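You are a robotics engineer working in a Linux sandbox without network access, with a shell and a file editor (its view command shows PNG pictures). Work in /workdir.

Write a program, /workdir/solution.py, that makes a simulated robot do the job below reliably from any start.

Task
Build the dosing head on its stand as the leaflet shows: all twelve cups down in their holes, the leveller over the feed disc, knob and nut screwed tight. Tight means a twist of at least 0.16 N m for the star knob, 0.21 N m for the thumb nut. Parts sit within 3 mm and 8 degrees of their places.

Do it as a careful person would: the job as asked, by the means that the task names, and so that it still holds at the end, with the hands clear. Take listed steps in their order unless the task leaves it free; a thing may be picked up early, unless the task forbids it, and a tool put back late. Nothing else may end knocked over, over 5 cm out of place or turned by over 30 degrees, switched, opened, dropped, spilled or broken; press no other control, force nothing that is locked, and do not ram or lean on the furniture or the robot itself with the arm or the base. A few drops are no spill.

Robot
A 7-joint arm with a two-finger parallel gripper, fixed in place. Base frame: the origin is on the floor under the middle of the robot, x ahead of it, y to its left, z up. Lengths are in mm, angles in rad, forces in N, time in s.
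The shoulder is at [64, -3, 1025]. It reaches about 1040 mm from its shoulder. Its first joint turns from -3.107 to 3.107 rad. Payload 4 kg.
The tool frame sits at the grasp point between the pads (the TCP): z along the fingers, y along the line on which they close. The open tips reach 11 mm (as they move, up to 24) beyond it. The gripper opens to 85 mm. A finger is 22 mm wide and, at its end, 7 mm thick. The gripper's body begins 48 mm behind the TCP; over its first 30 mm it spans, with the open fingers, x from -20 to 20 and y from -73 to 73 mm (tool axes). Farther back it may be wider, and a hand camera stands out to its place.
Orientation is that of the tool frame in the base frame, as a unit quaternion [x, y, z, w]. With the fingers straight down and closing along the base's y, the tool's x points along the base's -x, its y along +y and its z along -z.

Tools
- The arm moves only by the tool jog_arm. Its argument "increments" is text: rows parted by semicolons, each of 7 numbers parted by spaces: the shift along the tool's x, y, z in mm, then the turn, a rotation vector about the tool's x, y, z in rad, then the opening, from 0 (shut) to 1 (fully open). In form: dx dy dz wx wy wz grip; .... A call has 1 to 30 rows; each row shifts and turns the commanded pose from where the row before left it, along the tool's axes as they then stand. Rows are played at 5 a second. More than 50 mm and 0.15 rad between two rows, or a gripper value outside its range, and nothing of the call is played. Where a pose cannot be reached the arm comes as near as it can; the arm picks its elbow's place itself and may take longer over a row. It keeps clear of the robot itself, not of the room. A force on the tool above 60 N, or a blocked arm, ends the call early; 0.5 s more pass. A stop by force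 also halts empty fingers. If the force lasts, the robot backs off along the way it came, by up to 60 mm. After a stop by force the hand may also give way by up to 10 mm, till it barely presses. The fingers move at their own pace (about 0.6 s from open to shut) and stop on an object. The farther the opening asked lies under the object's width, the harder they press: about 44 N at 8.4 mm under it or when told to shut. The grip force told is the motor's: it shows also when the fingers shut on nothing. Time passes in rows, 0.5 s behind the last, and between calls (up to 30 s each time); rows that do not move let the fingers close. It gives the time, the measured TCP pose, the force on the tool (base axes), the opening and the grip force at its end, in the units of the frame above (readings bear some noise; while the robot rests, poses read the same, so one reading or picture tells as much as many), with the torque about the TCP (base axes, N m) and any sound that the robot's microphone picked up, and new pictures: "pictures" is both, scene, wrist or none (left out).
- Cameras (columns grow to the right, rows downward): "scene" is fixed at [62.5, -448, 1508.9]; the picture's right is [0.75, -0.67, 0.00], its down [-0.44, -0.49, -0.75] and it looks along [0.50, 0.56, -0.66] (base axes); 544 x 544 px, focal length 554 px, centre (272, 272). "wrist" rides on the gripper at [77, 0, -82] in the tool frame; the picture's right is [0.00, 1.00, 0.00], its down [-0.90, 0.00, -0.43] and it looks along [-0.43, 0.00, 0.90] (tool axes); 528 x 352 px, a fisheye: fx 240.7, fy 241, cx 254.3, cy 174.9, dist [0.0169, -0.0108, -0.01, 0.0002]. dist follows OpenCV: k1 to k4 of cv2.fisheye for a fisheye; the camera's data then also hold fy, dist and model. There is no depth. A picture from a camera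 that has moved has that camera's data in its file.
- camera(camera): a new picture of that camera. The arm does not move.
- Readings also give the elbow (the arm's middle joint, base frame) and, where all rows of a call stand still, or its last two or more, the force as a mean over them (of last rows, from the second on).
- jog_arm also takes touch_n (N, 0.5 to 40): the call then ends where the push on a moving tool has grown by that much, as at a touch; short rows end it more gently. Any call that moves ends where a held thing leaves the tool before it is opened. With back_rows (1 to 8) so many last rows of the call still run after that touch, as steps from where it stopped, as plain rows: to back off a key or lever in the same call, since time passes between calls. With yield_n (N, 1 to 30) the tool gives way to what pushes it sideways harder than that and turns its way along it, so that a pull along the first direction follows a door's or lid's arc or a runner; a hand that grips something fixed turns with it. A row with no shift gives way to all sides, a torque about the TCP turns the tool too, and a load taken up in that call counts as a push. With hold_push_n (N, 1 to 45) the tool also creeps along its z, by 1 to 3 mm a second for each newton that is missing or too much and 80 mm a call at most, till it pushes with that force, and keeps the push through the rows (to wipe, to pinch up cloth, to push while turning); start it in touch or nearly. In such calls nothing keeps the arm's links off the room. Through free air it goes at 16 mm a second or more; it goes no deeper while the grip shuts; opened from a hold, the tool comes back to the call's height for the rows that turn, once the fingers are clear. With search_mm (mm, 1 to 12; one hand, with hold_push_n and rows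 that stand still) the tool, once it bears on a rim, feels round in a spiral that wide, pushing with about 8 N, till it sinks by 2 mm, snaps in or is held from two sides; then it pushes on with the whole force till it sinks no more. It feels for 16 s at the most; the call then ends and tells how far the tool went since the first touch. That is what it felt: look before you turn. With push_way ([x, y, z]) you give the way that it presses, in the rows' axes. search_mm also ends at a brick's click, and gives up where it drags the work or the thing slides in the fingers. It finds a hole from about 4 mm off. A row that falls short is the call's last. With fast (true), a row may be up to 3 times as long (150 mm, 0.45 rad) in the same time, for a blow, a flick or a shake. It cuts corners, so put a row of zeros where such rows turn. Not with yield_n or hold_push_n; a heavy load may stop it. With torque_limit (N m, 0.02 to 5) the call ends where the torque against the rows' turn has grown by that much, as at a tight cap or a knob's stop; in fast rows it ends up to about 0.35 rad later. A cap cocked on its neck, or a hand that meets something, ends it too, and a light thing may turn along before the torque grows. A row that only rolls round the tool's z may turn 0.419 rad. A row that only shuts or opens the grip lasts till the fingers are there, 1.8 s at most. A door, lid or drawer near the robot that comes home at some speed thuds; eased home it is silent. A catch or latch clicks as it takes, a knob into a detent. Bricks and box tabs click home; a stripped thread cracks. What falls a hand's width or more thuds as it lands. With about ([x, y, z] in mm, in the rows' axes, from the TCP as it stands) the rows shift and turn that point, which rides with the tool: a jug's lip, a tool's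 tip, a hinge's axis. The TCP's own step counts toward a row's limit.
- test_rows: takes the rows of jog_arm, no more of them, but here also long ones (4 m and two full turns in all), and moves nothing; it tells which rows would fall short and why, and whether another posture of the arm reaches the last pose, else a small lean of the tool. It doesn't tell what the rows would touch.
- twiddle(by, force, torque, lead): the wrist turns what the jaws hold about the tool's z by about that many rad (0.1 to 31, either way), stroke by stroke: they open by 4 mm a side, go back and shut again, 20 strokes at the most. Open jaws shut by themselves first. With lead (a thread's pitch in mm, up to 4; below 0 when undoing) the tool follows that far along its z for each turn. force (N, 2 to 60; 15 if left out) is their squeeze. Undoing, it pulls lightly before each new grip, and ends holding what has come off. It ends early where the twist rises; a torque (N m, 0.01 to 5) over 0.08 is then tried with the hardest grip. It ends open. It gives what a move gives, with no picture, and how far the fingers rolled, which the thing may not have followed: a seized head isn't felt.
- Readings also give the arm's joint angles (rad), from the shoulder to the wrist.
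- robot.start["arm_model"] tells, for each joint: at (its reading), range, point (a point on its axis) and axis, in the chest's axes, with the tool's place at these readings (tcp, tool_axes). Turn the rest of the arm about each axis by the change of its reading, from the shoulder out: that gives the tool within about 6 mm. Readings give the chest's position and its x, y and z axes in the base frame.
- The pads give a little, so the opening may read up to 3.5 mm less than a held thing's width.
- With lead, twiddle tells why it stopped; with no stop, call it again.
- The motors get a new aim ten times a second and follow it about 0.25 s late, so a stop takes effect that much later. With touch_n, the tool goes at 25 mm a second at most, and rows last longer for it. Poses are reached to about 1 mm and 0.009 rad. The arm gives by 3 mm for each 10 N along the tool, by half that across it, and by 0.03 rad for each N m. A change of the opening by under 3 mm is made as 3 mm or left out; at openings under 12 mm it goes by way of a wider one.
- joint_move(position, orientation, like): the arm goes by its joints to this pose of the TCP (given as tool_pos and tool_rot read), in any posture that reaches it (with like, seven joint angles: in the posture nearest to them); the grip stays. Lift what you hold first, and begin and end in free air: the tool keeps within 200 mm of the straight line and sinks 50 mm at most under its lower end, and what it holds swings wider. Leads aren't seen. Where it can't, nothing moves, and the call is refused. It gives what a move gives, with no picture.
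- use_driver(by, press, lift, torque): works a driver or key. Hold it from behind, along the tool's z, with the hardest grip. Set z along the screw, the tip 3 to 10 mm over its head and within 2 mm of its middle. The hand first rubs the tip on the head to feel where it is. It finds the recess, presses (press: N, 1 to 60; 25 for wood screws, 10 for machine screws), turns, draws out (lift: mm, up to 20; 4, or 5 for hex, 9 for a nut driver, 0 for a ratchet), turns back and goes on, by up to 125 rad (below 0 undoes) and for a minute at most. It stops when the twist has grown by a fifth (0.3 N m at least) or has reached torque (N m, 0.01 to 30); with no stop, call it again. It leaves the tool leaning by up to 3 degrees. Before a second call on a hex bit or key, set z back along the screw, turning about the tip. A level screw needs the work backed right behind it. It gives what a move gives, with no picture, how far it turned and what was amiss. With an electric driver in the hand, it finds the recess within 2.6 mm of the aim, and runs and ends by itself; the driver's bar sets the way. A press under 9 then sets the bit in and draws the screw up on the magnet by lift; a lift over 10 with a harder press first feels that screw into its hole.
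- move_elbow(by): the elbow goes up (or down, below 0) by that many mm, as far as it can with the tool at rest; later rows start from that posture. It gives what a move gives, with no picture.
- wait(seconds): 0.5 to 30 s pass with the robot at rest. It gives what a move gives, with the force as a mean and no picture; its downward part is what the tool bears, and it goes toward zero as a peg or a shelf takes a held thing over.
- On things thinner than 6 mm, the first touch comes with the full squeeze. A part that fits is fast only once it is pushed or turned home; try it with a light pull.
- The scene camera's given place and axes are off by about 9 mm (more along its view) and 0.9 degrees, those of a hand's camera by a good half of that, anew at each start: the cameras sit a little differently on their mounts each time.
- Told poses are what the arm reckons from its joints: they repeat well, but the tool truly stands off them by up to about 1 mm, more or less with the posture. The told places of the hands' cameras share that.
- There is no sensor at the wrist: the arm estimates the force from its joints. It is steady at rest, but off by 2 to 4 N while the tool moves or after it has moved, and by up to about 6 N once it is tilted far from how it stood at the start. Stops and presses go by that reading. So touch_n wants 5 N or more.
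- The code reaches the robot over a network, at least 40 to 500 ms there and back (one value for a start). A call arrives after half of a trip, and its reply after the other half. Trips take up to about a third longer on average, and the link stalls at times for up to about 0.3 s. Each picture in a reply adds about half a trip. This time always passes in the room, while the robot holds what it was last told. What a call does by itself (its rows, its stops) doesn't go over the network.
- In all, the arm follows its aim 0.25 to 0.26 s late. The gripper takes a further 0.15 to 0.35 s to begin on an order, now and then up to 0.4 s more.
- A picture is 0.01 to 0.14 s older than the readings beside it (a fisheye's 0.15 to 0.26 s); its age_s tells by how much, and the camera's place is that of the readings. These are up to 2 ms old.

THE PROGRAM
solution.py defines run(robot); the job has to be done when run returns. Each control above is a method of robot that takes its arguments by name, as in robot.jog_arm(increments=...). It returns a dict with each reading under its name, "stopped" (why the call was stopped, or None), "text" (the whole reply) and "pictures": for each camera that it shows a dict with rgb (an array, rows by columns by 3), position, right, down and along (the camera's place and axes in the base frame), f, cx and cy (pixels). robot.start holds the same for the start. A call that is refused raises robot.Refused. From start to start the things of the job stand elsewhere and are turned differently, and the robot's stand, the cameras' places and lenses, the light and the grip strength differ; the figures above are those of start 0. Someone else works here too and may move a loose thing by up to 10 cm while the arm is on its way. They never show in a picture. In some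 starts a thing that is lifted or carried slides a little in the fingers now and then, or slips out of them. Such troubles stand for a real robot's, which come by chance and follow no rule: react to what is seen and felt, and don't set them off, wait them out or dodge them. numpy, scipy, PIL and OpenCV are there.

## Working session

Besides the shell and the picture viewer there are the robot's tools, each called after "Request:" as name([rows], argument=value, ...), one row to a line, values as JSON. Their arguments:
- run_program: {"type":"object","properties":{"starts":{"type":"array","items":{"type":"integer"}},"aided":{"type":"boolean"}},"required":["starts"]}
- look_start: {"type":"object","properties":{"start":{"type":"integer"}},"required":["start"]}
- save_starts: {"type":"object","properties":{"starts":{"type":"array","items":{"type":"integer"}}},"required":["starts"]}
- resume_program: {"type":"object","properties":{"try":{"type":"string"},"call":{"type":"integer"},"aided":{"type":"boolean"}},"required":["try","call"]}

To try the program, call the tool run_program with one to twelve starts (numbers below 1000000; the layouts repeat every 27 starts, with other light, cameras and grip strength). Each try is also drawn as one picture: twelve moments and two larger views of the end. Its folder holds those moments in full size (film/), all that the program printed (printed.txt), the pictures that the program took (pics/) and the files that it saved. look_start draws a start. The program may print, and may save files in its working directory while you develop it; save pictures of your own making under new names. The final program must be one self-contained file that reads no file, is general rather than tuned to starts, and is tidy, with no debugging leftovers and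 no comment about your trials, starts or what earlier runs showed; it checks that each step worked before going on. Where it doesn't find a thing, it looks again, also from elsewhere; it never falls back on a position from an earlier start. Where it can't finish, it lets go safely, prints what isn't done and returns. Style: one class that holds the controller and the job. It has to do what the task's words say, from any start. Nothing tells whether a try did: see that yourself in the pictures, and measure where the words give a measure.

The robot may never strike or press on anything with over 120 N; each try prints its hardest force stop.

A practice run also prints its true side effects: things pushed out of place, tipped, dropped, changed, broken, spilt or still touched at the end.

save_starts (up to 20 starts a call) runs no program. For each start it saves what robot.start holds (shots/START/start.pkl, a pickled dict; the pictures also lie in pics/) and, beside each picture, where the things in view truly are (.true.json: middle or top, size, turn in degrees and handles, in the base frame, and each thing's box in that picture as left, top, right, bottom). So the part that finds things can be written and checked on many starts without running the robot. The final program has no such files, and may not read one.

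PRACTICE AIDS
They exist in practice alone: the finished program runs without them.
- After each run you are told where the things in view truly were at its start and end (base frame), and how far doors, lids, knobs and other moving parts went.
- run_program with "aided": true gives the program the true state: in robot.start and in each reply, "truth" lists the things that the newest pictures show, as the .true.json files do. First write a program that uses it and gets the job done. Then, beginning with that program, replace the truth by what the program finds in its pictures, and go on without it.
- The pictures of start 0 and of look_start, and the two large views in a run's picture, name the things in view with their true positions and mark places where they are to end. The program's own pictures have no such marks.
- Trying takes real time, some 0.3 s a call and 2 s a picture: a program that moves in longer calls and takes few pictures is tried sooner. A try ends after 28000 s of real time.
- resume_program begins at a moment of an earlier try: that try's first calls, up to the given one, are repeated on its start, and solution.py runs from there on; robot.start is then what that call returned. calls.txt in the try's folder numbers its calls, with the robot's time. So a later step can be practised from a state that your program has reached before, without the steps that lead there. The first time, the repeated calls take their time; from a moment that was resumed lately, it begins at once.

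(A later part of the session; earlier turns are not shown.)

```bash
cd /workdir && sed -n 264,536p src/e_job.py
```

```text
        blots = strays(views, part, low, high)
        places = [middle] + [blot for blot in blots if self.depth_in_area(blot) > -50][:6]
        places += [blot for blot in blots if self.depth_in_area(blot) <= -50][:5]
        places += [apply(pose, middle_of(part)) for _, pose in candidates(views, part, low, high, BENCH, 3, 2.0)]
        found = []
        for point in places:
            near = sorted(views, key=lambda view: gap(view.camera, frame(point)))[:4]
            thing = max((settle(near, kind, point) for kind in rests), key=lambda thing: thing.score)
            likely = 1 - 0.2 * np.linalg.norm((point - middle)[:2]) / reach - 0.15 * (self.depth_in_area(point) < -50)
            thing.note = round(float(thing.score), 2), round(float(colouring(near, thing)), 2)  #DEV
            if all(gap(other.pose, thing.pose) > other.kind.radius + 6 or other.kind.period for other in self.loose):
                found.append((thing.score * likely * (0.3 + 0.7 * colouring(near, thing)), thing))
        score, thing = max(found, key=lambda item: item[0], default=(0, None))
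        log('recognise', [(t.kind.name, t.pose[:2, 3].round().tolist(), round(float(s), 2), t.note) for s, t in _distinct(found)], thing and truth_of(self, thing.kind.part, thing.pose @ thing.kind.body))  #DEV
        if score > 0.3:
            self.loose.append(make_thing(thing.kind, thing.pose))

    def bearing(self, point):
        return np.arctan2(point[1] - self.shoulder[1], point[0] - self.shoulder[0])

    def eye_at(self, point, heading, lean):
        """The tool pose that puts the camera at this point."""
        camera = np.linalg.inv(tool_pose(self.robot.start)) @ frame(self.robot.start['pictures']['wrist']['position'])
        return shifted(attitude(heading, lean) @ frame(-camera[:3, 3]), point)

    def look_from(self, tool):
        self.travel(tool)
        return self.look()

    def sweep(self, shift=0.0):
        """Pictures of all the bench within reach, from two arcs round the robot."""
        self.opening = FULL_OPENING
        arcs = [(450, 320, 0.1, np.arange(1.2, -0.9, -0.4)), (690, 330, 0.4, np.arange(-0.65, 1.2, 0.35))]
        tools = [self.eye_at(self.shoulder * (1, 1, 0) + radius * unit(bearing) + UP * (BENCH + height), bearing, lean)
                 for radius, height, lean, bearings in arcs for bearing in bearings + shift]
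        relief = self.relief(15)
        return [self.look_from(tool) for tool in tools if self.headroom(relief, tool, self.cloud()).min() > 10]

    def survey(self):
        """Finds the stand, the leaflet and the parts, and measures the camera's mounting on the way."""
        self.unwind()
        middle = self.shoulder + (480, 150, 0)
        views = []
        for shift in (0.0, 0.18):
            views += self.sweep(shift)
            found = candidates(views, BASE_DISC, middle[:2] - 700, middle[:2] + 700, BENCH, 1, cell=3.0)
            log('stand', found)  #DEV
            if found and found[0][0] > 0.35:
                break
        else:
            raise RuntimeError('the stand was not found')
        rough = found[0][1]
        bearing = self.bearing(rough[:3, 3])
        near = []
        for turn, lean, aside, height in ((0, 0.44, 0, 270), (1.5, 0, 80, 260), (2.4, 0, 50, 260), (-1.5, 0, 80, 260)):
            point = rough[:3, 3] + aside * unit(bearing + turn) + UP * height
            near.append(self.look_from(self.eye_at(point, bearing + turn, lean)))
        pose, self.mount = calibrate(near, [view for view in views if gap(view.camera, rough) < 350], rough)
        views += near
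        for view in views:
            remount(view, self.mount)
        log('calibrated', pose[:3, 3], yaw_of(pose), self.mount[:3, 3], support(near, STAND, pose))  #DEV
        if support(near, STAND, pose)[0] < 0.4:
            raise RuntimeError('the stand could not be measured')
        self.stand = make_thing(STAND, pose)
        behind = pose[:2, 3] + 170 * unit(bearing)[:2]
        found = candidates(views, LEAFLET_FOOT, behind - 200, behind + 200, BENCH, 1, 3.0, (bearing - 1, bearing + 1))
        log('leaflet', [(s, p[:2, 3], np.degrees(yaw_of(p))) for s, p in found])  #DEV
        self.leaflet = found[0][1] if found and found[0][0] > 0.3 else None
        self.update_map(views, middle, 700, cell=2.0)
        self.learn_mount(views, self.loose)
        self.stand.pose = fit(near, STAND, pose, upright_spread(STAND)[:5] + [0.01])
        log('mount', len(self.sightings), self.mount[:3, 3], self.stand.pose[:2, 3])  #DEV
        self.work_area = cv2.convexHull(np.array([t.pose[:2, 3] for t in self.loose + [self.stand]], np.float32))

    def vantage(self, point, turn=0.0):
        """An easy tool pose from which the camera has this point well in view."""
        bearing, cloud = self.bearing(point), hand_cloud(FULL_OPENING)
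        choices = grid(np.arange(-2.2, 2.3, 0.2), np.arange(0, 0.8, 0.1), (0, 50, 100, 150))
        tools = np.array([self.eye_at(point + (100 - 200 * lean) * unit(bearing + h) - back * unit(bearing) + UP * 280,
                                      bearing + h, lean) for h, lean, back in choices])
        tools = self.aloft(tools, cloud)
        costs = strain(self.shoulder, tools) + 2 * abs(choices[:, 0] - turn) + choices[:, 2] / 30
        costs += 1000 * (self.headroom(self.relief(15), tools, cloud[::3]).min(-1) < 10)
        return tools[costs.argmin()]

    def known(self, part):
        """The loose things that are taken for this part, the surest first, and how many of them are still needed."""
        things = sorted((thing for thing in self.loose if thing.kind.part is part), key=lambda thing: -thing.score)
        return things, sum(step.kind is part for step in self.steps)

    def short_of(self, part):
        things, needed = self.known(part)
        return len(things) < needed

    def seek(self, part, spot, rests):
        """Looks from side after side round the last place of a part that was moved or, given its rests, has fallen."""
        self.opening = FULL_OPENING
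        spot, views = np.array([*spot[:2], BENCH]), []
        for turn in (0.0, 1.6, -1.6):
            if not rests and not self.short_of(part):
                return
            views.append(self.look_from(self.vantage(spot, turn)))
            if not rests:
                self.update_map(views, spot, 220)
        if rests or (rests_of(part) and self.short_of(part)):
            self.recognise(views, rests or rests_of(part), spot, 260)
            self.update_map(views, spot, 220)

    def find(self, part):
        """The thing to take next as this part. Lost things are looked for first; if none is known, all the bench."""
        middle = self.shoulder * (1, 1, 0) + (480, 150, BENCH)
        for shift in (0.0, 0.18, None):
            while self.lost:
                self.seek(*self.lost.pop())
            things, needed = self.known(part)
            if things:
                return max(things[:needed], key=lambda thing: (
                    thing.kind is not part, not on_bench(thing), gap(thing.pose, frame(self.shoulder))))
            if shift is not None:
                views = self.sweep(shift)
                self.update_map(views, middle, 700, cell=2.0)
                if rests_of(part) and self.short_of(part):
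                    self.recognise(views, rests_of(part), middle, 700)
        raise RuntimeError(f'no {part.name} was found')

    # ------------------------------------------------------------ choosing how to hold

    def latest(self, kind):
        return [thing for thing in self.built if thing.kind is kind][-1]

    def homes(self, step):
        """The poses at which the step's part may end."""
        stand = self.stand.pose
        if step.place == 'spindle':
            yaw = yaw_of(stand)
            if step.kind is FEED_DISC:
                yaw += 0.7 * wrap(yaw_of(self.latest(CUP_DISC).pose) - yaw, TURN / 6)
            return [upright(stand[:3, 3] + UP * step.foot, yaw)]
        if step.place == 'post':
            axis = apply(stand, np.array([POST_OFFSET, 0, 0])) if step.kind is SLEEVE else self.latest(SLEEVE).pose[:3, 3]
            return [upright((*axis[:2], BENCH + step.foot), yaw_of(stand))]
        centres = apply(self.latest(step.place).pose, HOLE_PITCH * unit(SIXTHS + TURN / 12))
        poses = [upright((x, y, BENCH + step.foot)) for x, y, _ in centres]
        return [p for p in poses if not any(t.kind is step.kind and gap(t.pose, p) < 15 for t in self.built)]

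    def parking(self, thing, rest):
        """Poses that leave a thing on the bench as the kind rest, in easy reach and with room around."""
        taken = self.relief(0, but=thing if thing.kind.radius < 70 else None) > BENCH + 1
        room = cv2.distanceTransform((~taken).astype(np.uint8), cv2.DIST_L2, 5)
        middle = middle_of(rest)
        extent = np.linalg.norm((body_points(rest) - middle)[:, :2], axis=1).max()
        spots = []
        for radius, bearing in grid(range(380, 720, 15), np.arange(-0.9, 1.4, 0.03)):
            point = self.shoulder * (1, 1, 0) + radius * unit(bearing) + UP * BENCH
            column, row = (point[:2] - self.shoulder[:2] + self.MAP_REACH).astype(int)
            inside = self.depth_in_area(point) + 20
            space = min(room[row, column] - 6, inside + 15) - extent
            if inside > 0 and space > 0:
                spots.append((min(space, 70) - abs(radius - 540) / 8, upright(point)))
        chosen = []
        for _, spot in sorted(spots, key=lambda item: -item[0]):
            if len(chosen) < 4 and all(gap(spot, other) > 50 for other in chosen):
                chosen.append(spot)
        turns = np.arange(24) * TURN / 24 if thing.kind.period else [0.0]
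        fallen = thing.kind if thing.kind is not thing.kind.part else rest
        if fallen is not fallen.part:       # so that it is tipped sideways, which is easy on the wrist
            turns = grid((0, np.pi), np.arange(-0.6, 0.7, 0.3)).sum(1) - fallen.pivot
        change = frame(-middle) @ rest.body @ np.linalg.inv(thing.kind.body)
        return [upright(spot[:3, 3], self.bearing(spot[:3, 3]) + turn) @ change for spot in chosen for turn in turns]

    def judge(self, poses, hands, opening, reliefs, drop=0.0):
        """For each pose of a part and each hand on it: the cost of going straight down, and how far short to stop."""
        cloud, poses = hand_cloud(opening), np.array(poses)[:, None]
        lifted = poses.copy()
        lifted[..., 2, 3] = BENCH + self.TRAVEL_HEIGHT
        tools, raised = (poses @ hands).reshape(-1, 4, 4), (lifted @ hands).reshape(-1, 4, 4)
        costs = np.maximum(strain(self.shoulder, tools), strain(self.shoulder, raised))
        costs += 100 * ((abs(tools[:, 2, 1]) > 0.1) | (tools[:, 2, 2] > -0.4))     # fingers level, and pointing down
        short = np.full(len(tools), 100.0)
        easy = np.flatnonzero(costs < 100)
        short[easy] = np.maximum(0, 1.5 - self.headroom(reliefs[0], tools[easy], cloud).min(-1, initial=100))
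        costs += 0.4 * short + 100 * (short > drop)
        easy = np.flatnonzero(costs < 100)
        sight = np.linspace((62, 0, -62), (15, 0, 12), 12)
        for relief in reliefs[1:]:
            room = self.headroom(relief, tools[easy], np.vstack([cloud] + [sight] * 4)) + short[easy, None]
            costs[easy] += np.minimum(np.clip(1 - room, 0, 8).sum(-1) / 30, 5)
        return costs, short

    def reliefs(self, but=None):
        return [self.relief(margin, but) for margin in (2.5, 6, 12)]

    def plan_grasp(self, thing, goals, drop=0.0, leans=LEANS):
        """The best grip and tool pose (in the part's frame) that suit both the part's place and one of the goals."""
        kind, reliefs = thing.kind, self.reliefs(thing)
        best, plan = 100.0, None
        for (rank, grip), lean in itertools.product(enumerate(kind.grips), leans):
            cost = 2.0 * (lean != 0) + 2.0 * abs(lean) + 4.0 * (lean < 0) + 10 * rank
            if cost > best:
                continue
            headings = np.array(grip.headings or np.arange(48) * TURN / 48)
            hands = np.array([grasp(grip, heading, lean) for heading in headings])
            picks = self.judge([thing.pose], hands, grip.opening, self.reliefs() if grip.askew else reliefs)[0]
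            if cost + picks.min() > best:
                continue
            puts = self.judge(goals, hands, grip.release, reliefs, drop)[0].reshape(len(goals), -1)
            skews = wrap(headings, np.pi) * grip.askew
            alike = abs(wrap((headings - skews)[:, None] - headings, kind.period)) < 0.01 if kind.period else True
            costs = cost + picks + 12 * skews ** 2 + np.where(alike, puts.min(0), np.inf).min(-1)
            if costs.min() < best:
                best, plan = costs.min(), SimpleNamespace(grip=grip, hand=hands[costs.argmin()])
        log('plan', kind.name, round(best, 1), plan and (round(float(plan.hand[2, 0]), 2), plan.grip.width, plan.grip.tips))  #DEV
        return plan

    def plan_release(self, goals, drop=0.0):
        """The best goal for the held part, turned as suits the hand, and how far above it to let go."""
        if not goals:
            raise RuntimeError(f'there is no room for the {self.held.kind.name}')
        turns = np.arange(0, TURN - 0.01, self.held.kind.period or TURN / 48)
        poses = np.array([goal @ upright((0, 0, 0), turn) for goal in goals for turn in turns])
        costs, short = self.judge(poses, np.linalg.inv(self.held.pose), self.held.grip.release, self.reliefs(), drop + 2)
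        best = costs.argmin()
        log('release', poses[best][:3, 3].round(1), round(costs[best], 1), round(short[best], 1))  #DEV
        if costs[best] >= 100:
            raise RuntimeError(f'the {self.held.kind.name} cannot be put down as it is held')
        return poses[best], short[best]

    # ------------------------------------------------------------ taking and putting

    def pick(self, thing, plan):
        """Takes a thing from the bench. Returns False if it, or what stands round it, is not as expected."""
        kind = thing.kind
        self.opening = plan.grip.opening
        tool = thing.pose @ plan.hand
        view = self.look_from(tool)
        before = thing.pose
        self.update_map([view], thing.pose[:3, 3], 150)
        if not any(other is thing for other in self.loose) or any(self.short_of(part) for part, _, _ in self.lost):
            return False
        turn = yaw_of(thing.pose) - yaw_of(before)
        thing.pose = upright(thing.pose[:3, 3], yaw_of(before) + (wrap(turn, kind.period) if kind.period else 0))
        tool = thing.pose @ plan.hand
        if self.judge([thing.pose], plan.hand, self.opening, [self.relief(1.5, thing)])[0][0] >= 100:
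            return False
        if self.lower(shifted(tool, UP * (kind.height - plan.grip.tips + 14))) > 3:
            raise RuntimeError(f'the hand met something above the {kind.name}')
        close = self.look()
        thing.pose, sure = locate(close, kind, thing.pose)
        log('sure', kind.name, round(sure, 2))  #DEV
        if sure < (0.3 if kind is kind.part else 0.2):
            self.forget(thing, () if kind is kind.part else rests_of(kind.part))
            return False
        self.learn_mount([view, close], [thing])
        thing.pose = locate(close, kind, thing.pose)[0]
        log('close', (thing.pose @ plan.hand - tool)[:2, 3], round(sure, 2), self.mount[:3, 3])  #DEV
        tool = thing.pose @ plan.hand
        self.move([shifted(tool, UP * (self.aim[2, 3] - tool[2, 3] - 4))])
        if self.lower(tool) > 3.5:
            raise RuntimeError(f'the fingers met something beside the {kind.name}')
        self.set_opening(0, pictures='wrist')
        width, rests = self.reply['grip_width'], rests_of(kind.part)
        if abs(width - plan.grip.width) > 4.8:
            self.set_opening(plan.grip.opening)
            flipped = any(abs(width - rest.grips[0].width) < 2.5 for rest in rests if not rest.solids)
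            self.forget(thing, [rest for rest in rests if rest is not kind or rest.solids or not flipped])
            return False
        self.loose = [other for other in self.loose if other is not thing]
        self.held = SimpleNamespace(kind=kind, grip=plan.grip, pose=self.measure_grasp(thing, plan.grip))
        return True

    def measure_grasp(self, thing, grip):
        """The pose in the tool frame of a thing just gripped. It is midway between the pads."""
```

```bash
cd /workdir && cat src/a_head.py src/b_shapes.py src/c_hand.py
```

```text
"""Builds the dosing head on its stand, in the order of the leaflet.

Lengths are in mm and angles in rad. A pose is a 4 x 4 matrix in the base frame; a part's own frame
lies in the middle of its underside, z along its axis. The hand's attitude is given by a heading (the
side on which its camera stands) and a lean (how far the fingers point towards that side).
"""
import itertools
from types import SimpleNamespace

import cv2
import numpy as np
from scipy.optimize import least_squares
from scipy.spatial.transform import Rotation

TURN = 2 * np.pi
SIXTHS = np.arange(6) * TURN / 6
UP = np.array([0.0, 0.0, 1.0])
FULL_OPENING = 85.0
BENCH = 740.0           # height of the bench's top
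HOLE_PITCH = 52.0       # from a disc's middle to its holes
POST_OFFSET = 97.0      # from the spindle to the side post


# ---------------------------------------------------------------- geometry

def wrap(angle, period=TURN):
    return (angle + period / 2) % period - period / 2


def unit(angle):
    return np.stack([np.cos(angle), np.sin(angle), np.zeros_like(angle, float)], -1)


def frame(position=(0, 0, 0), turn=(0, 0, 0)):
    pose = np.eye(4)
    pose[:3, :3] = Rotation.from_rotvec(np.array(turn, float)).as_matrix()
    pose[:3, 3] = position
    return pose


def upright(position, yaw=0.0):
    return frame(position, UP * yaw)


def shifted(pose, shift):
    return frame(shift) @ pose


def apply(pose, points):
    return points @ pose[:3, :3].T + pose[:3, 3]


def yaw_of(pose):
    return np.arctan2(pose[1, 0], pose[0, 0])


def gap(a, b):
    """Level distance between two poses."""
    return np.hypot(*(a[:2, 3] - b[:2, 3]))


def grid(*axes):
    return np.array(list(itertools.product(*axes)), float)


# ---------------------------------------------------------------- the things of the job

def loop(points):
    """A closed curve as rows of point and tangent."""
    tangents = np.roll(points, -1, 0) - np.roll(points, 1, 0)
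    return np.hstack([points, tangents / np.linalg.norm(tangents, axis=1, keepdims=True)])


def circle(radius, z, centre=(0, 0, 0)):
    count = int(np.clip(2.2 * radius, 10, 72))
    return loop(radius * unit(np.arange(count) * TURN / count) + centre + UP * z)


def line(a, b, step=4.0):
    a, b = np.array(a, float), np.array(b, float)
    length = np.linalg.norm(b - a)
    count = max(2, int(length / step))
    points = a + (b - a) * (np.arange(count)[:, None] + 0.5) / count
    return np.hstack([points, np.tile((b - a) / length, (count, 1))])


def polygon(corners, z, step):
    corners = [(x, y, z) for x, y in corners]
    return np.vstack([line(a, b, step) for a, b in zip(corners, corners[1:] + corners[:1])])


def holes(radius, z):
    return np.vstack([circle(radius, z, HOLE_PITCH * unit(a)) for a in SIXTHS + TURN / 12])


def star(radius, z):
    angles = np.arange(60) * TURN / 60
    return loop(radius * (1 + 0.145 * np.cos(6 * angles))[:, None] * unit(angles) + UP * z)


def make_kind(name, colour, face, patch, walls, edges, period=0.0, bulk=None, grips=()):
    """One sort of thing.

    colour: log(red / green), log(blue / green), their spread, and the range of its brightness
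        relative to the picture's
    face: height of the top face by which it is sought; patch: points of that face
    walls: its round bodies as (x, radius, foot, top)
    edges: its other edges; period: the turn after which it looks the same (0: it is round)
    bulk: the room that it takes, as (x, inner radius, outer radius, top)
    grips: the ways to hold it
    """
    rims = [circle(r, z, (x, 0, 0)) for x, r, foot, top in walls for z in (foot, top)[top - foot < 4:]]
    bulk = [(x, 0, r, top) for x, r, _, top in walls] if bulk is None else bulk
    kind = SimpleNamespace(name=name, colour=colour, face=face, patch=np.vstack(patch)[:, :3], walls=walls,
                           edges=np.vstack(rims + edges), period=period, bulk=bulk, grips=grips, body=np.eye(4),
                           height=max(b[3] for b in bulk), radius=max(abs(b[0]) + b[2] for b in bulk))
    kind.part, kind.solids = kind, []
    return kind


def make_grip(width, tips, floor=0.0, x=0.0, headings=None, askew=False):
    """The fingers close to width at x, their tips at the height tips and clear of the height floor.

    askew: they come in wide open and out of line, and the part turns into line as they close.
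    """
    return SimpleNamespace(width=width, tips=tips, floor=floor, x=x, headings=headings, askew=askew,
                           opening=FULL_OPENING if askew else min(width + 14, FULL_OPENING),
                           release=min(width + 8, FULL_OPENING))


def ring_kind(name, colour, bore, walls, *tips):
    _, radius, _, height = walls[0]
    return make_kind(name, colour, height, [circle((radius + bore) / 2, height)], walls,
                     [circle(bore, 0), circle(bore, height)], grips=[make_grip(2 * radius, z) for z in tips])


ACROSS, ENDWISE = (0, np.pi), (np.pi / 2, -np.pi / 2)       # headings that close along a part's y or x
ASKEW = tuple(grid(ACROSS, np.arange(-7, 8) * 0.15).sum(1))
PLATE = [(115, 80), (-85, 80), (-85, -80), (115, -80)]
BASE_DISC = make_kind('base disc', (-0.02, 0.03, 0.15, 0.3, 0.8), 18, [circle(r, 18) for r in (35, 50, 68)],
                      [(0, 76, 10, 18)], [])
STAND = make_kind(
    'stand', BASE_DISC.colour, 18, [BASE_DISC.patch], BASE_DISC.walls,
    [polygon(PLATE, 10, 9.0)] + [circle(4.5, 13, (x - 10 * np.sign(x), y - 10 * np.sign(y), 0)) for x, y in PLATE],
    bulk=[(0, 0, 76, 18), (0, 0, 9.6, 96), (0, 0, 4, 114), (POST_OFFSET, 0, 9, 58), (POST_OFFSET, 0, 7, 106),
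          (POST_OFFSET, 0, 4, 122)])
BUSH = ring_kind('thrust bush', (0.3, -0.55, 0.25, 0.3, 3.0), 10.1, [(0, 16, 0, 16)], 4)
SPACER = ring_kind('dose spacer', (0.9, -0.05, 0.4, 0.3, 3.0), 10.1, [(0, 16, 0, 12)], 3)
SLEEVE = ring_kind('post sleeve', (0.08, -0.8, 0.35, 0.5, 3.0), 7.4, [(0, 11, 0, 26)], 11)
NUT = ring_kind('thumb nut', (0.16, -0.9, 0.3, 0.3, 3.0), 3.9, [(0, 14, 5.5, 16), (0, 8.5, 0, 5.5)], 5)
WIDE_CUP = ring_kind('wide cup', (-0.06, -0.02, 0.16, 0.4, 3.0), 13.7, [(0, 19, 26.5, 27.5), (0, 16, 0, 26.5)], 17, 23)
NARROW_CUP = ring_kind('narrow cup', (0.0, -0.02, 0.13, 1.15, 3.0), 10.6, [(0, 16, 45, 47), (0, 12.3, 0, 45)], 35, 42)
CUP_DISC = make_kind(
    'cup disc', (-0.42, 0.36, 0.28, 0.3, 3.0), 8, [circle(27, 8), circle(71, 8)], [(0, 75, 0, 8), (0, 15.6, 8, 26)],
    [holes(16.6, 8)], TURN / 6, grips=[make_grip(32, 12, floor=8)])
FEED_DISC = make_kind(
    'feed disc', (-0.03, 0.0, 0.14, 0.85, 3.0), 6, [circle(27, 6), circle(68, 6)], [(0, 15.6, 6, 24)],
    [holes(12.9, 6), circle(75, 16)], TURN / 6, bulk=[(0, 0, 75, 6), (0, 71, 75, 16), (0, 0, 16, 24)],
    grips=[make_grip(32, 10, floor=6)])
KNOB = make_kind(
    'star knob', (-0.02, 0.0, 0.16, 0.05, 0.75), 22, [circle(8, 22), circle(14, 22)], [(0, 11, 0, 10)],
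    [star(17.7, 22), star(18.6, 10.5), circle(3.8, 0)] + [circle(3.8, 22)] * 3, TURN / 6, bulk=[(0, 0, 22, 22)],
    grips=[make_grip(39, 8, headings=tuple(SIXTHS))])
KNOB.walls.append((0, 16, 11, 22))
LEVELLER = make_kind(
    'leveller', (-0.7, -0.46, 0.28, 0.3, 3.0), 20, [line((-62, 0, 20), (-8, 0, 20))], [],
    [circle(11, 20)[circle(11, 20)[:, 0] > -6], polygon([(5.2, 5.2), (-5.2, 5.2), (-5.2, -5.2), (5.2, -5.2)], 20, 2.0),
     line((-10, 7.8, 20), (-66, 7.8, 20)), line((-10, -7.8, 20), (-66, -7.8, 20)), line((-66, -7, 20), (-66, 7, 20))],
    TURN, bulk=[(0, 0, 11, 20)] + [(x, 0, 8, 20) for x in range(-58, -10, 6)],
    grips=[make_grip(18.5, 8, x=-24, headings=ACROSS), make_grip(77, 8, x=-27.5, headings=ENDWISE),
           *(make_grip(18.5, 8, x=x, headings=ASKEW, askew=True) for x in (-27.5, -40))])
LEAFLET_WIDTH, LEAFLET_DEPTH, LEAFLET_HEIGHT = 430.0, 165.0, 260.0
LEAFLET_FOOT = make_kind(
    'leaflet', (0.0, -0.04, 0.12, 1.1, 3.0), 0, [line((x, -205, 0), (x, 205, 0)) for x in (4, 8, 14)], [],
    [line((0, -210, 0), (0, 210, 0))], TURN, bulk=[(0, 0, 210, 0)])
COUNTS = [(CUP_DISC, 1), (FEED_DISC, 1), (LEVELLER, 1), (SPACER, 1), (KNOB, 1), (SLEEVE, 1), (BUSH, 1), (NUT, 1),
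          (NARROW_CUP, 6), (WIDE_CUP, 6)]


def body_points(kind):
    rims = [circle(outer, z, (x, 0, 0)) for x, _, outer, top in kind.part.bulk for z in (0, top)]
    return apply(kind.body, np.vstack(rims)[:, :3])


def middle_of(kind):
    """The middle of a thing's footprint, in its own frame."""
    points = body_points(kind)
    return (points.min(0) + points.max(0)) * (0.5, 0.5, 0)


def hidden(points, eye, walls):
    """Which points a thing's own round bodies hide from the eye (all in the thing's frame)."""
    ray = eye - points
    rise = np.where(abs(ray[:, 2]) < 1e-6, 1e-6, ray[:, 2])
    blocked = np.zeros(len(points), bool)
    for x, radius, foot, top in walls:
        near, far = np.sort([(foot + 0.2 - points[:, 2]) / rise, (top - 0.2 - points[:, 2]) / rise], axis=0)
        start = points[:, :2] - (x, 0)
        closest = -(start * ray[:, :2]).sum(1) / ((ray[:, :2] ** 2).sum(1) + 1e-9)
        closest = np.clip(closest, np.maximum(near, 0), np.maximum(far, 0))
        blocked |= (far > 0) & (np.linalg.norm(start + closest[:, None] * ray[:, :2], axis=1) < radius - 0.02)
    return blocked


def silhouette(solids, eye):
    """The contour of convex solids as the eye sees them, laid in a plane through their middle."""
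    ray = np.vstack(solids).mean(0) - eye
    depth = np.linalg.norm(ray)
    camera = frame(eye, (0, np.arccos(ray[2] / depth), 0))
    camera[:3, :3] = upright(eye, np.arctan2(ray[1], ray[0]))[:3, :3] @ camera[:3, :3]
    mask = np.zeros((480, 480), np.uint8)
    for solid in solids:
        local = apply(np.linalg.inv(camera), solid)
        cv2.fillConvexPoly(mask, cv2.convexHull((240.5 + 4 * depth * local[:, :2] / local[:, 2:]).astype(np.int32)), 1)
    contour = max(cv2.findContours(mask, cv2.RETR_EXTERNAL, cv2.CHAIN_APPROX_NONE)[0], key=len)[::6, 0]
    return loop(apply(camera, np.column_stack([(contour - 240) / 4, np.full(len(contour), depth)])))


def outline(kind, pose, eye):
    """The edges of a thing that show from the eye, in the thing's frame."""
    if kind.solids:
        return silhouette(kind.solids, apply(np.linalg.inv(pose), eye))
    eye = apply(np.linalg.inv(pose @ kind.body), eye)
    edges = [kind.edges]
    for x, radius, foot, top in kind.walls:
        distance = np.hypot(eye[0] - x, eye[1])
        if distance > 1.5 * radius and top - foot > 10:
            for side in (-1, 1):
                at = (x, 0, 0) + radius * unit(np.arctan2(eye[1], eye[0] - x) + side * np.arccos(radius / distance))
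                edges.append(line(at + UP * foot, at + UP * top, 3.0))
    edges = np.vstack(edges)
    edges = edges[~hidden(edges[:, :3], eye, kind.walls)]
    return np.hstack([apply(kind.body, edges[:, :3]), edges[:, 3:] @ kind.body[:3, :3].T])


def solids_of(part):
    """A part as a few convex solids, each given by its points."""
    rounds = [(x, 0, radius, foot, top) for x, radius, foot, top in part.walls]
    if part is KNOB:
        rounds += [(x, y, 5.8, 11, 21.5) for x, y, _ in 15.5 * unit(SIXTHS)]
    if part is WIDE_CUP or part is NARROW_CUP:
        rounds.append((0, 0, part.radius, part.height - 3.5, part.height))
    solids = [np.vstack([circle(radius, z, (x, y, 0))[:, :3] for z in heights]) for x, y, radius, *heights in rounds]
    if part is LEVELLER:
        solids = [body_points(part)[:48], grid((-66, 0), (-7.8, 7.8), (14, 20)), grid((-66, -35), (-2, 2), (0, 14))]
    return solids


def fallen_kind(righted, tilt, grips, roll=0.0):
    """A part as it rests after a fall, turned by tilt. A quarter turn back makes it the kind righted.

    On its side it is known by its silhouette, upside down by its edges.
    """
    part = righted.part
    body = frame(turn=tilt) @ upright(-UP * part.height / 2, roll)
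    inverted = body[2, 2] < -0.9
    heights = apply(body, np.vstack(solids_of(part)))[:, 2]
    body, height = shifted(body, -UP * heights.min()), np.ptp(heights)
    bulk = [(x, 0, outer if inverted else np.hypot(outer, part.height / 2), height) for x, _, outer, _ in part.bulk]
    solids = [apply(body, solid) for solid in solids_of(part)]
    return SimpleNamespace(**{
        **vars(part), 'name': f'{"upturned" if inverted else "toppled"} {part.name}', 'righted': righted, 'body': body,
        'pivot': np.arctan2(tilt[1], tilt[0]), 'grips': grips, 'period': part.period if inverted else TURN,
        'solids': [] if inverted else solids, 'patch': apply(body, part.patch), 'face': height / 2, 'height': height,
        'bulk': bulk, 'radius': max(abs(b[0]) + b[2] for b in bulk)})


def falls_of(part, width, slope=0.0, upturned=(), roll=0.0):
    """The ways in which a round part may come to rest: on its side and, given a grip for that, upside down."""
    tips = width / 2 - 8
    grips = [make_grip(width, tips, x=max(part.height / 2 - 3.5, 6), headings=ACROSS),
             make_grip(part.height, tips, headings=ENDWISE)]
    toppled = fallen_kind(part, (0, np.pi / 2 - slope, 0), grips, roll)
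    return [toppled] + [fallen_kind(toppled, (0, np.pi, 0), [grip], roll) for grip in upturned]


LENGTHWISE = [make_grip(77, 4, x=-27.5, headings=ENDWISE)]
FALLS = (falls_of(BUSH, 32) + falls_of(SPACER, 32) + falls_of(SLEEVE, 22)
         + falls_of(WIDE_CUP, 35, 0.135, [make_grip(31, 13)]) + falls_of(NARROW_CUP, 28, 0.085, [make_grip(24.6, 28)])
         + falls_of(NUT, 29.2, 0, [make_grip(29.2, 2)])
         + falls_of(KNOB, 42, 0, [make_grip(42, 2, headings=tuple(SIXTHS))], TURN / 12)
         + [fallen_kind(LEVELLER, (side * np.pi / 2, 0, 0), LENGTHWISE) for side in (-1, 1)])
FALLS.append(fallen_kind(FALLS[-1], (np.pi, 0, 0), LENGTHWISE))


def rests_of(part):
    """The kinds as which a part may be found after a fall. A disc only ever lands flat."""
    falls = [kind for kind in FALLS if kind.part is part]
    return [part] + falls if falls else []


def make_step(kind, place, foot, entry, drop=0.0, inside=0.0, plumb=False):
    """Where a part goes: on the spindle, on the post, or into the holes of a disc.

    foot, entry: height of its underside over the bench when it is home, and when it first meets the work
    drop: how far above home the hand may plan to let it go, to slide down by itself
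    inside: how far above home it counts as put in; plumb: it needs an upright hand
    """
    return SimpleNamespace(kind=kind, place=place, foot=foot, entry=entry, drop=drop, inside=inside, plumb=plumb)


STEPS = ([make_step(BUSH, 'spindle', 18, 114, drop=12, inside=20), make_step(CUP_DISC, 'spindle', 34, 114, drop=3)]
         + [make_step(WIDE_CUP, CUP_DISC, 19, 42, drop=13, inside=16)] * 6
         + [make_step(SPACER, 'spindle', 60, 114, drop=8, inside=12), make_step(FEED_DISC, 'spindle', 72, 114)]
         + [make_step(NARROW_CUP, FEED_DISC, 36, 78, drop=18, inside=26)] * 6
         + [make_step(KNOB, 'spindle', 96, 114, inside=12.5, plumb=True), make_step(SLEEVE, 'post', 58, 122, inside=8),
            make_step(LEVELLER, 'post', 84, 122, plumb=True), make_step(NUT, 'post', 104, 122, inside=12.5, plumb=True)])


def make_thing(kind, pose, score=1.0):
    return SimpleNamespace(kind=kind, pose=pose, score=score)


def centre_of(thing):
    return apply(thing.pose, middle_of(thing.kind) + UP * thing.kind.height / 2)


def on_bench(thing):
    return thing.pose[2, 3] < BENCH + 1


def top_of(kind):
    """The kind as it shows once it is fitted: its top face alone."""
    return SimpleNamespace(**{**vars(kind), 'edges': kind.edges[kind.edges[:, 2] >= kind.face]})


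def columns_of(thing):
    """The room that a thing takes, as upright columns (x, y, inner radius, outer radius, top)."""
    return [(*apply(thing.pose, np.array([x, 0, 0.0]))[:2], inner, outer, thing.pose[2, 3] + top)
            for x, inner, outer, top in thing.kind.bulk]

# ---------------------------------------------------------------- hand and arm

UPPER_ARM, FOREARM, HAND_LENGTH = 420.8, 314.4, 309.5


def fingertip(opening):
    """How far the fingertips reach beyond the TCP."""
    return 24 - 57 + np.sqrt(57 ** 2 - (opening / 2 - 6) ** 2)


def hand_blocks(opening):
    """The hand in the tool frame, each block as two rectangles (x from, x to, y from, y to, z)."""
    y, z = opening / 2, fingertip(opening)
    finger = [((-11, 11, y, y + 7.5, z), (-11, 11, y, y + 7.5, z - 38)),
              ((-11, 11, y + 7, y + 12, z - 6), (-11, 11, y + 7, y + 15, z - 30)),
              ((-14, 14, y + 7, y + 16, z - 30), (-14, 14, y + 7, y + 29, z - 41)),
              ((-14, 14, y + 14, y + 29, z - 41), (-14, 14, 54, 73, -74)),
              ((-20, 20, y, y + 14, z - 37), (-20, 20, 6, 24, -81))]
    mirrored = [tuple((a, b, -d, -c, e) for a, b, c, d, e in block) for block in finger]
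    return finger + mirrored + [((-20, 20, -22, 22, -48), (-24, 24, -44, 44, -82)),
                                ((-38, 38, -44, 44, -84), (-40, 40, -40, 40, -135)),
                                ((-52, -28, -18, 18, -84), (-52, -28, -18, 18, -120)),
                                ((62, 102, -24, 24, -76), (66, 102, -24, 24, -115)),
                                ((-46, 86, -48, 48, -135), (-46, 86, -48, 48, -165)),
                                ((-46, 46, -46, 46, -165), (-46, 46, -46, 46, -340))]


def block_surface(block, step):
    low, high = np.array(block, float)
    size = np.maximum(low[[1, 3]] - low[[0, 2]], high[[1, 3]] - high[[0, 2]]).tolist() + [abs(high - low)[2:].max()]
    share = grid(*[np.linspace(0, 1, int(np.ceil(s / step)) + 1) for s in size])
    share = share[((share == 0) | (share == 1)).any(1)]
    x0, x1, y0, y1, z = (low + share[:, 2:] * (high - low)).T
    return np.stack([x0 + share[:, 0] * (x1 - x0), y0 + share[:, 1] * (y1 - y0), z], 1)


def hand_cloud(opening):
    return np.vstack([block_surface(b, 5.5 if b[0][4] > -60 else 13.0) for b in hand_blocks(opening)])


def attitude(heading, lean):
    return upright((0, 0, 0), heading) @ frame(turn=(0, -lean, 0)) @ np.diag([1.0, -1.0, -1.0, 1.0])


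def heading_of(tools):
    return np.arctan2(tools[..., 0, 1], -tools[..., 1, 1])


def tilt_of(tool):
    """The turn about a level axis that takes the fingers from straight down to where they point."""
    axis = np.cross(tool[:3, 2], UP)
    return axis * lean_of(tool) / (np.linalg.norm(axis) + 1e-9)


def lean_of(tool):
    return np.arccos(np.clip(-tool[2, 2], -1, 1))


def wrist_of(tools):
    return tools[..., :3, 3] - HAND_LENGTH * tools[..., :3, 2]


def grasp(grip, heading, lean):
    """The tool's pose in the frame of the part that it holds. A leaning hand grips near its pads' low corner."""
    aside = np.clip(10 * np.sin(lean), -6, 6)
    tips = max(grip.tips, grip.floor + 2 + (11 - abs(aside)) * abs(np.sin(lean)))
    return frame((grip.x, 0, tips)) @ attitude(heading, lean) @ frame((aside, 0, -fingertip(grip.width)))


def strain(shoulder, tools):
    """How awkward tool poses are for the arm with its elbow up: 0 when easy, 100 or more when unfit."""
    wrist, fingers = wrist_of(tools) - shoulder, tools[..., :3, 2]
    reach, bearing = np.linalg.norm(wrist, axis=-1), np.arctan2(wrist[..., 1], wrist[..., 0])
    slope = np.arcsin(wrist[..., 2] / reach) - np.arccos(
        np.clip((FOREARM ** 2 + reach ** 2 - UPPER_ARM ** 2) / (2 * FOREARM * reach), -1, 1))
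    outward, aside = (fingers * unit(bearing)).sum(-1), (fingers * unit(bearing + np.pi / 2)).sum(-1)
    straight = outward * np.cos(slope) + fingers[..., 2] * np.sin(slope)
    bend = outward * np.sin(slope) - fingers[..., 2] * np.cos(slope) + 0.5 * abs(aside)
    roll = abs(wrap(heading_of(tools) - bearing))
    unfit = (reach > 727) | (reach < 258) | (straight < -0.35) | (bend < 0.12) | (roll > 2.6)
    return (100.0 * unfit + (np.maximum(0, 0.5 - bend) / 0.15) ** 2 + (np.maximum(0, reach - 690) / 22) ** 2
            + 0.2 * roll ** 2)
```

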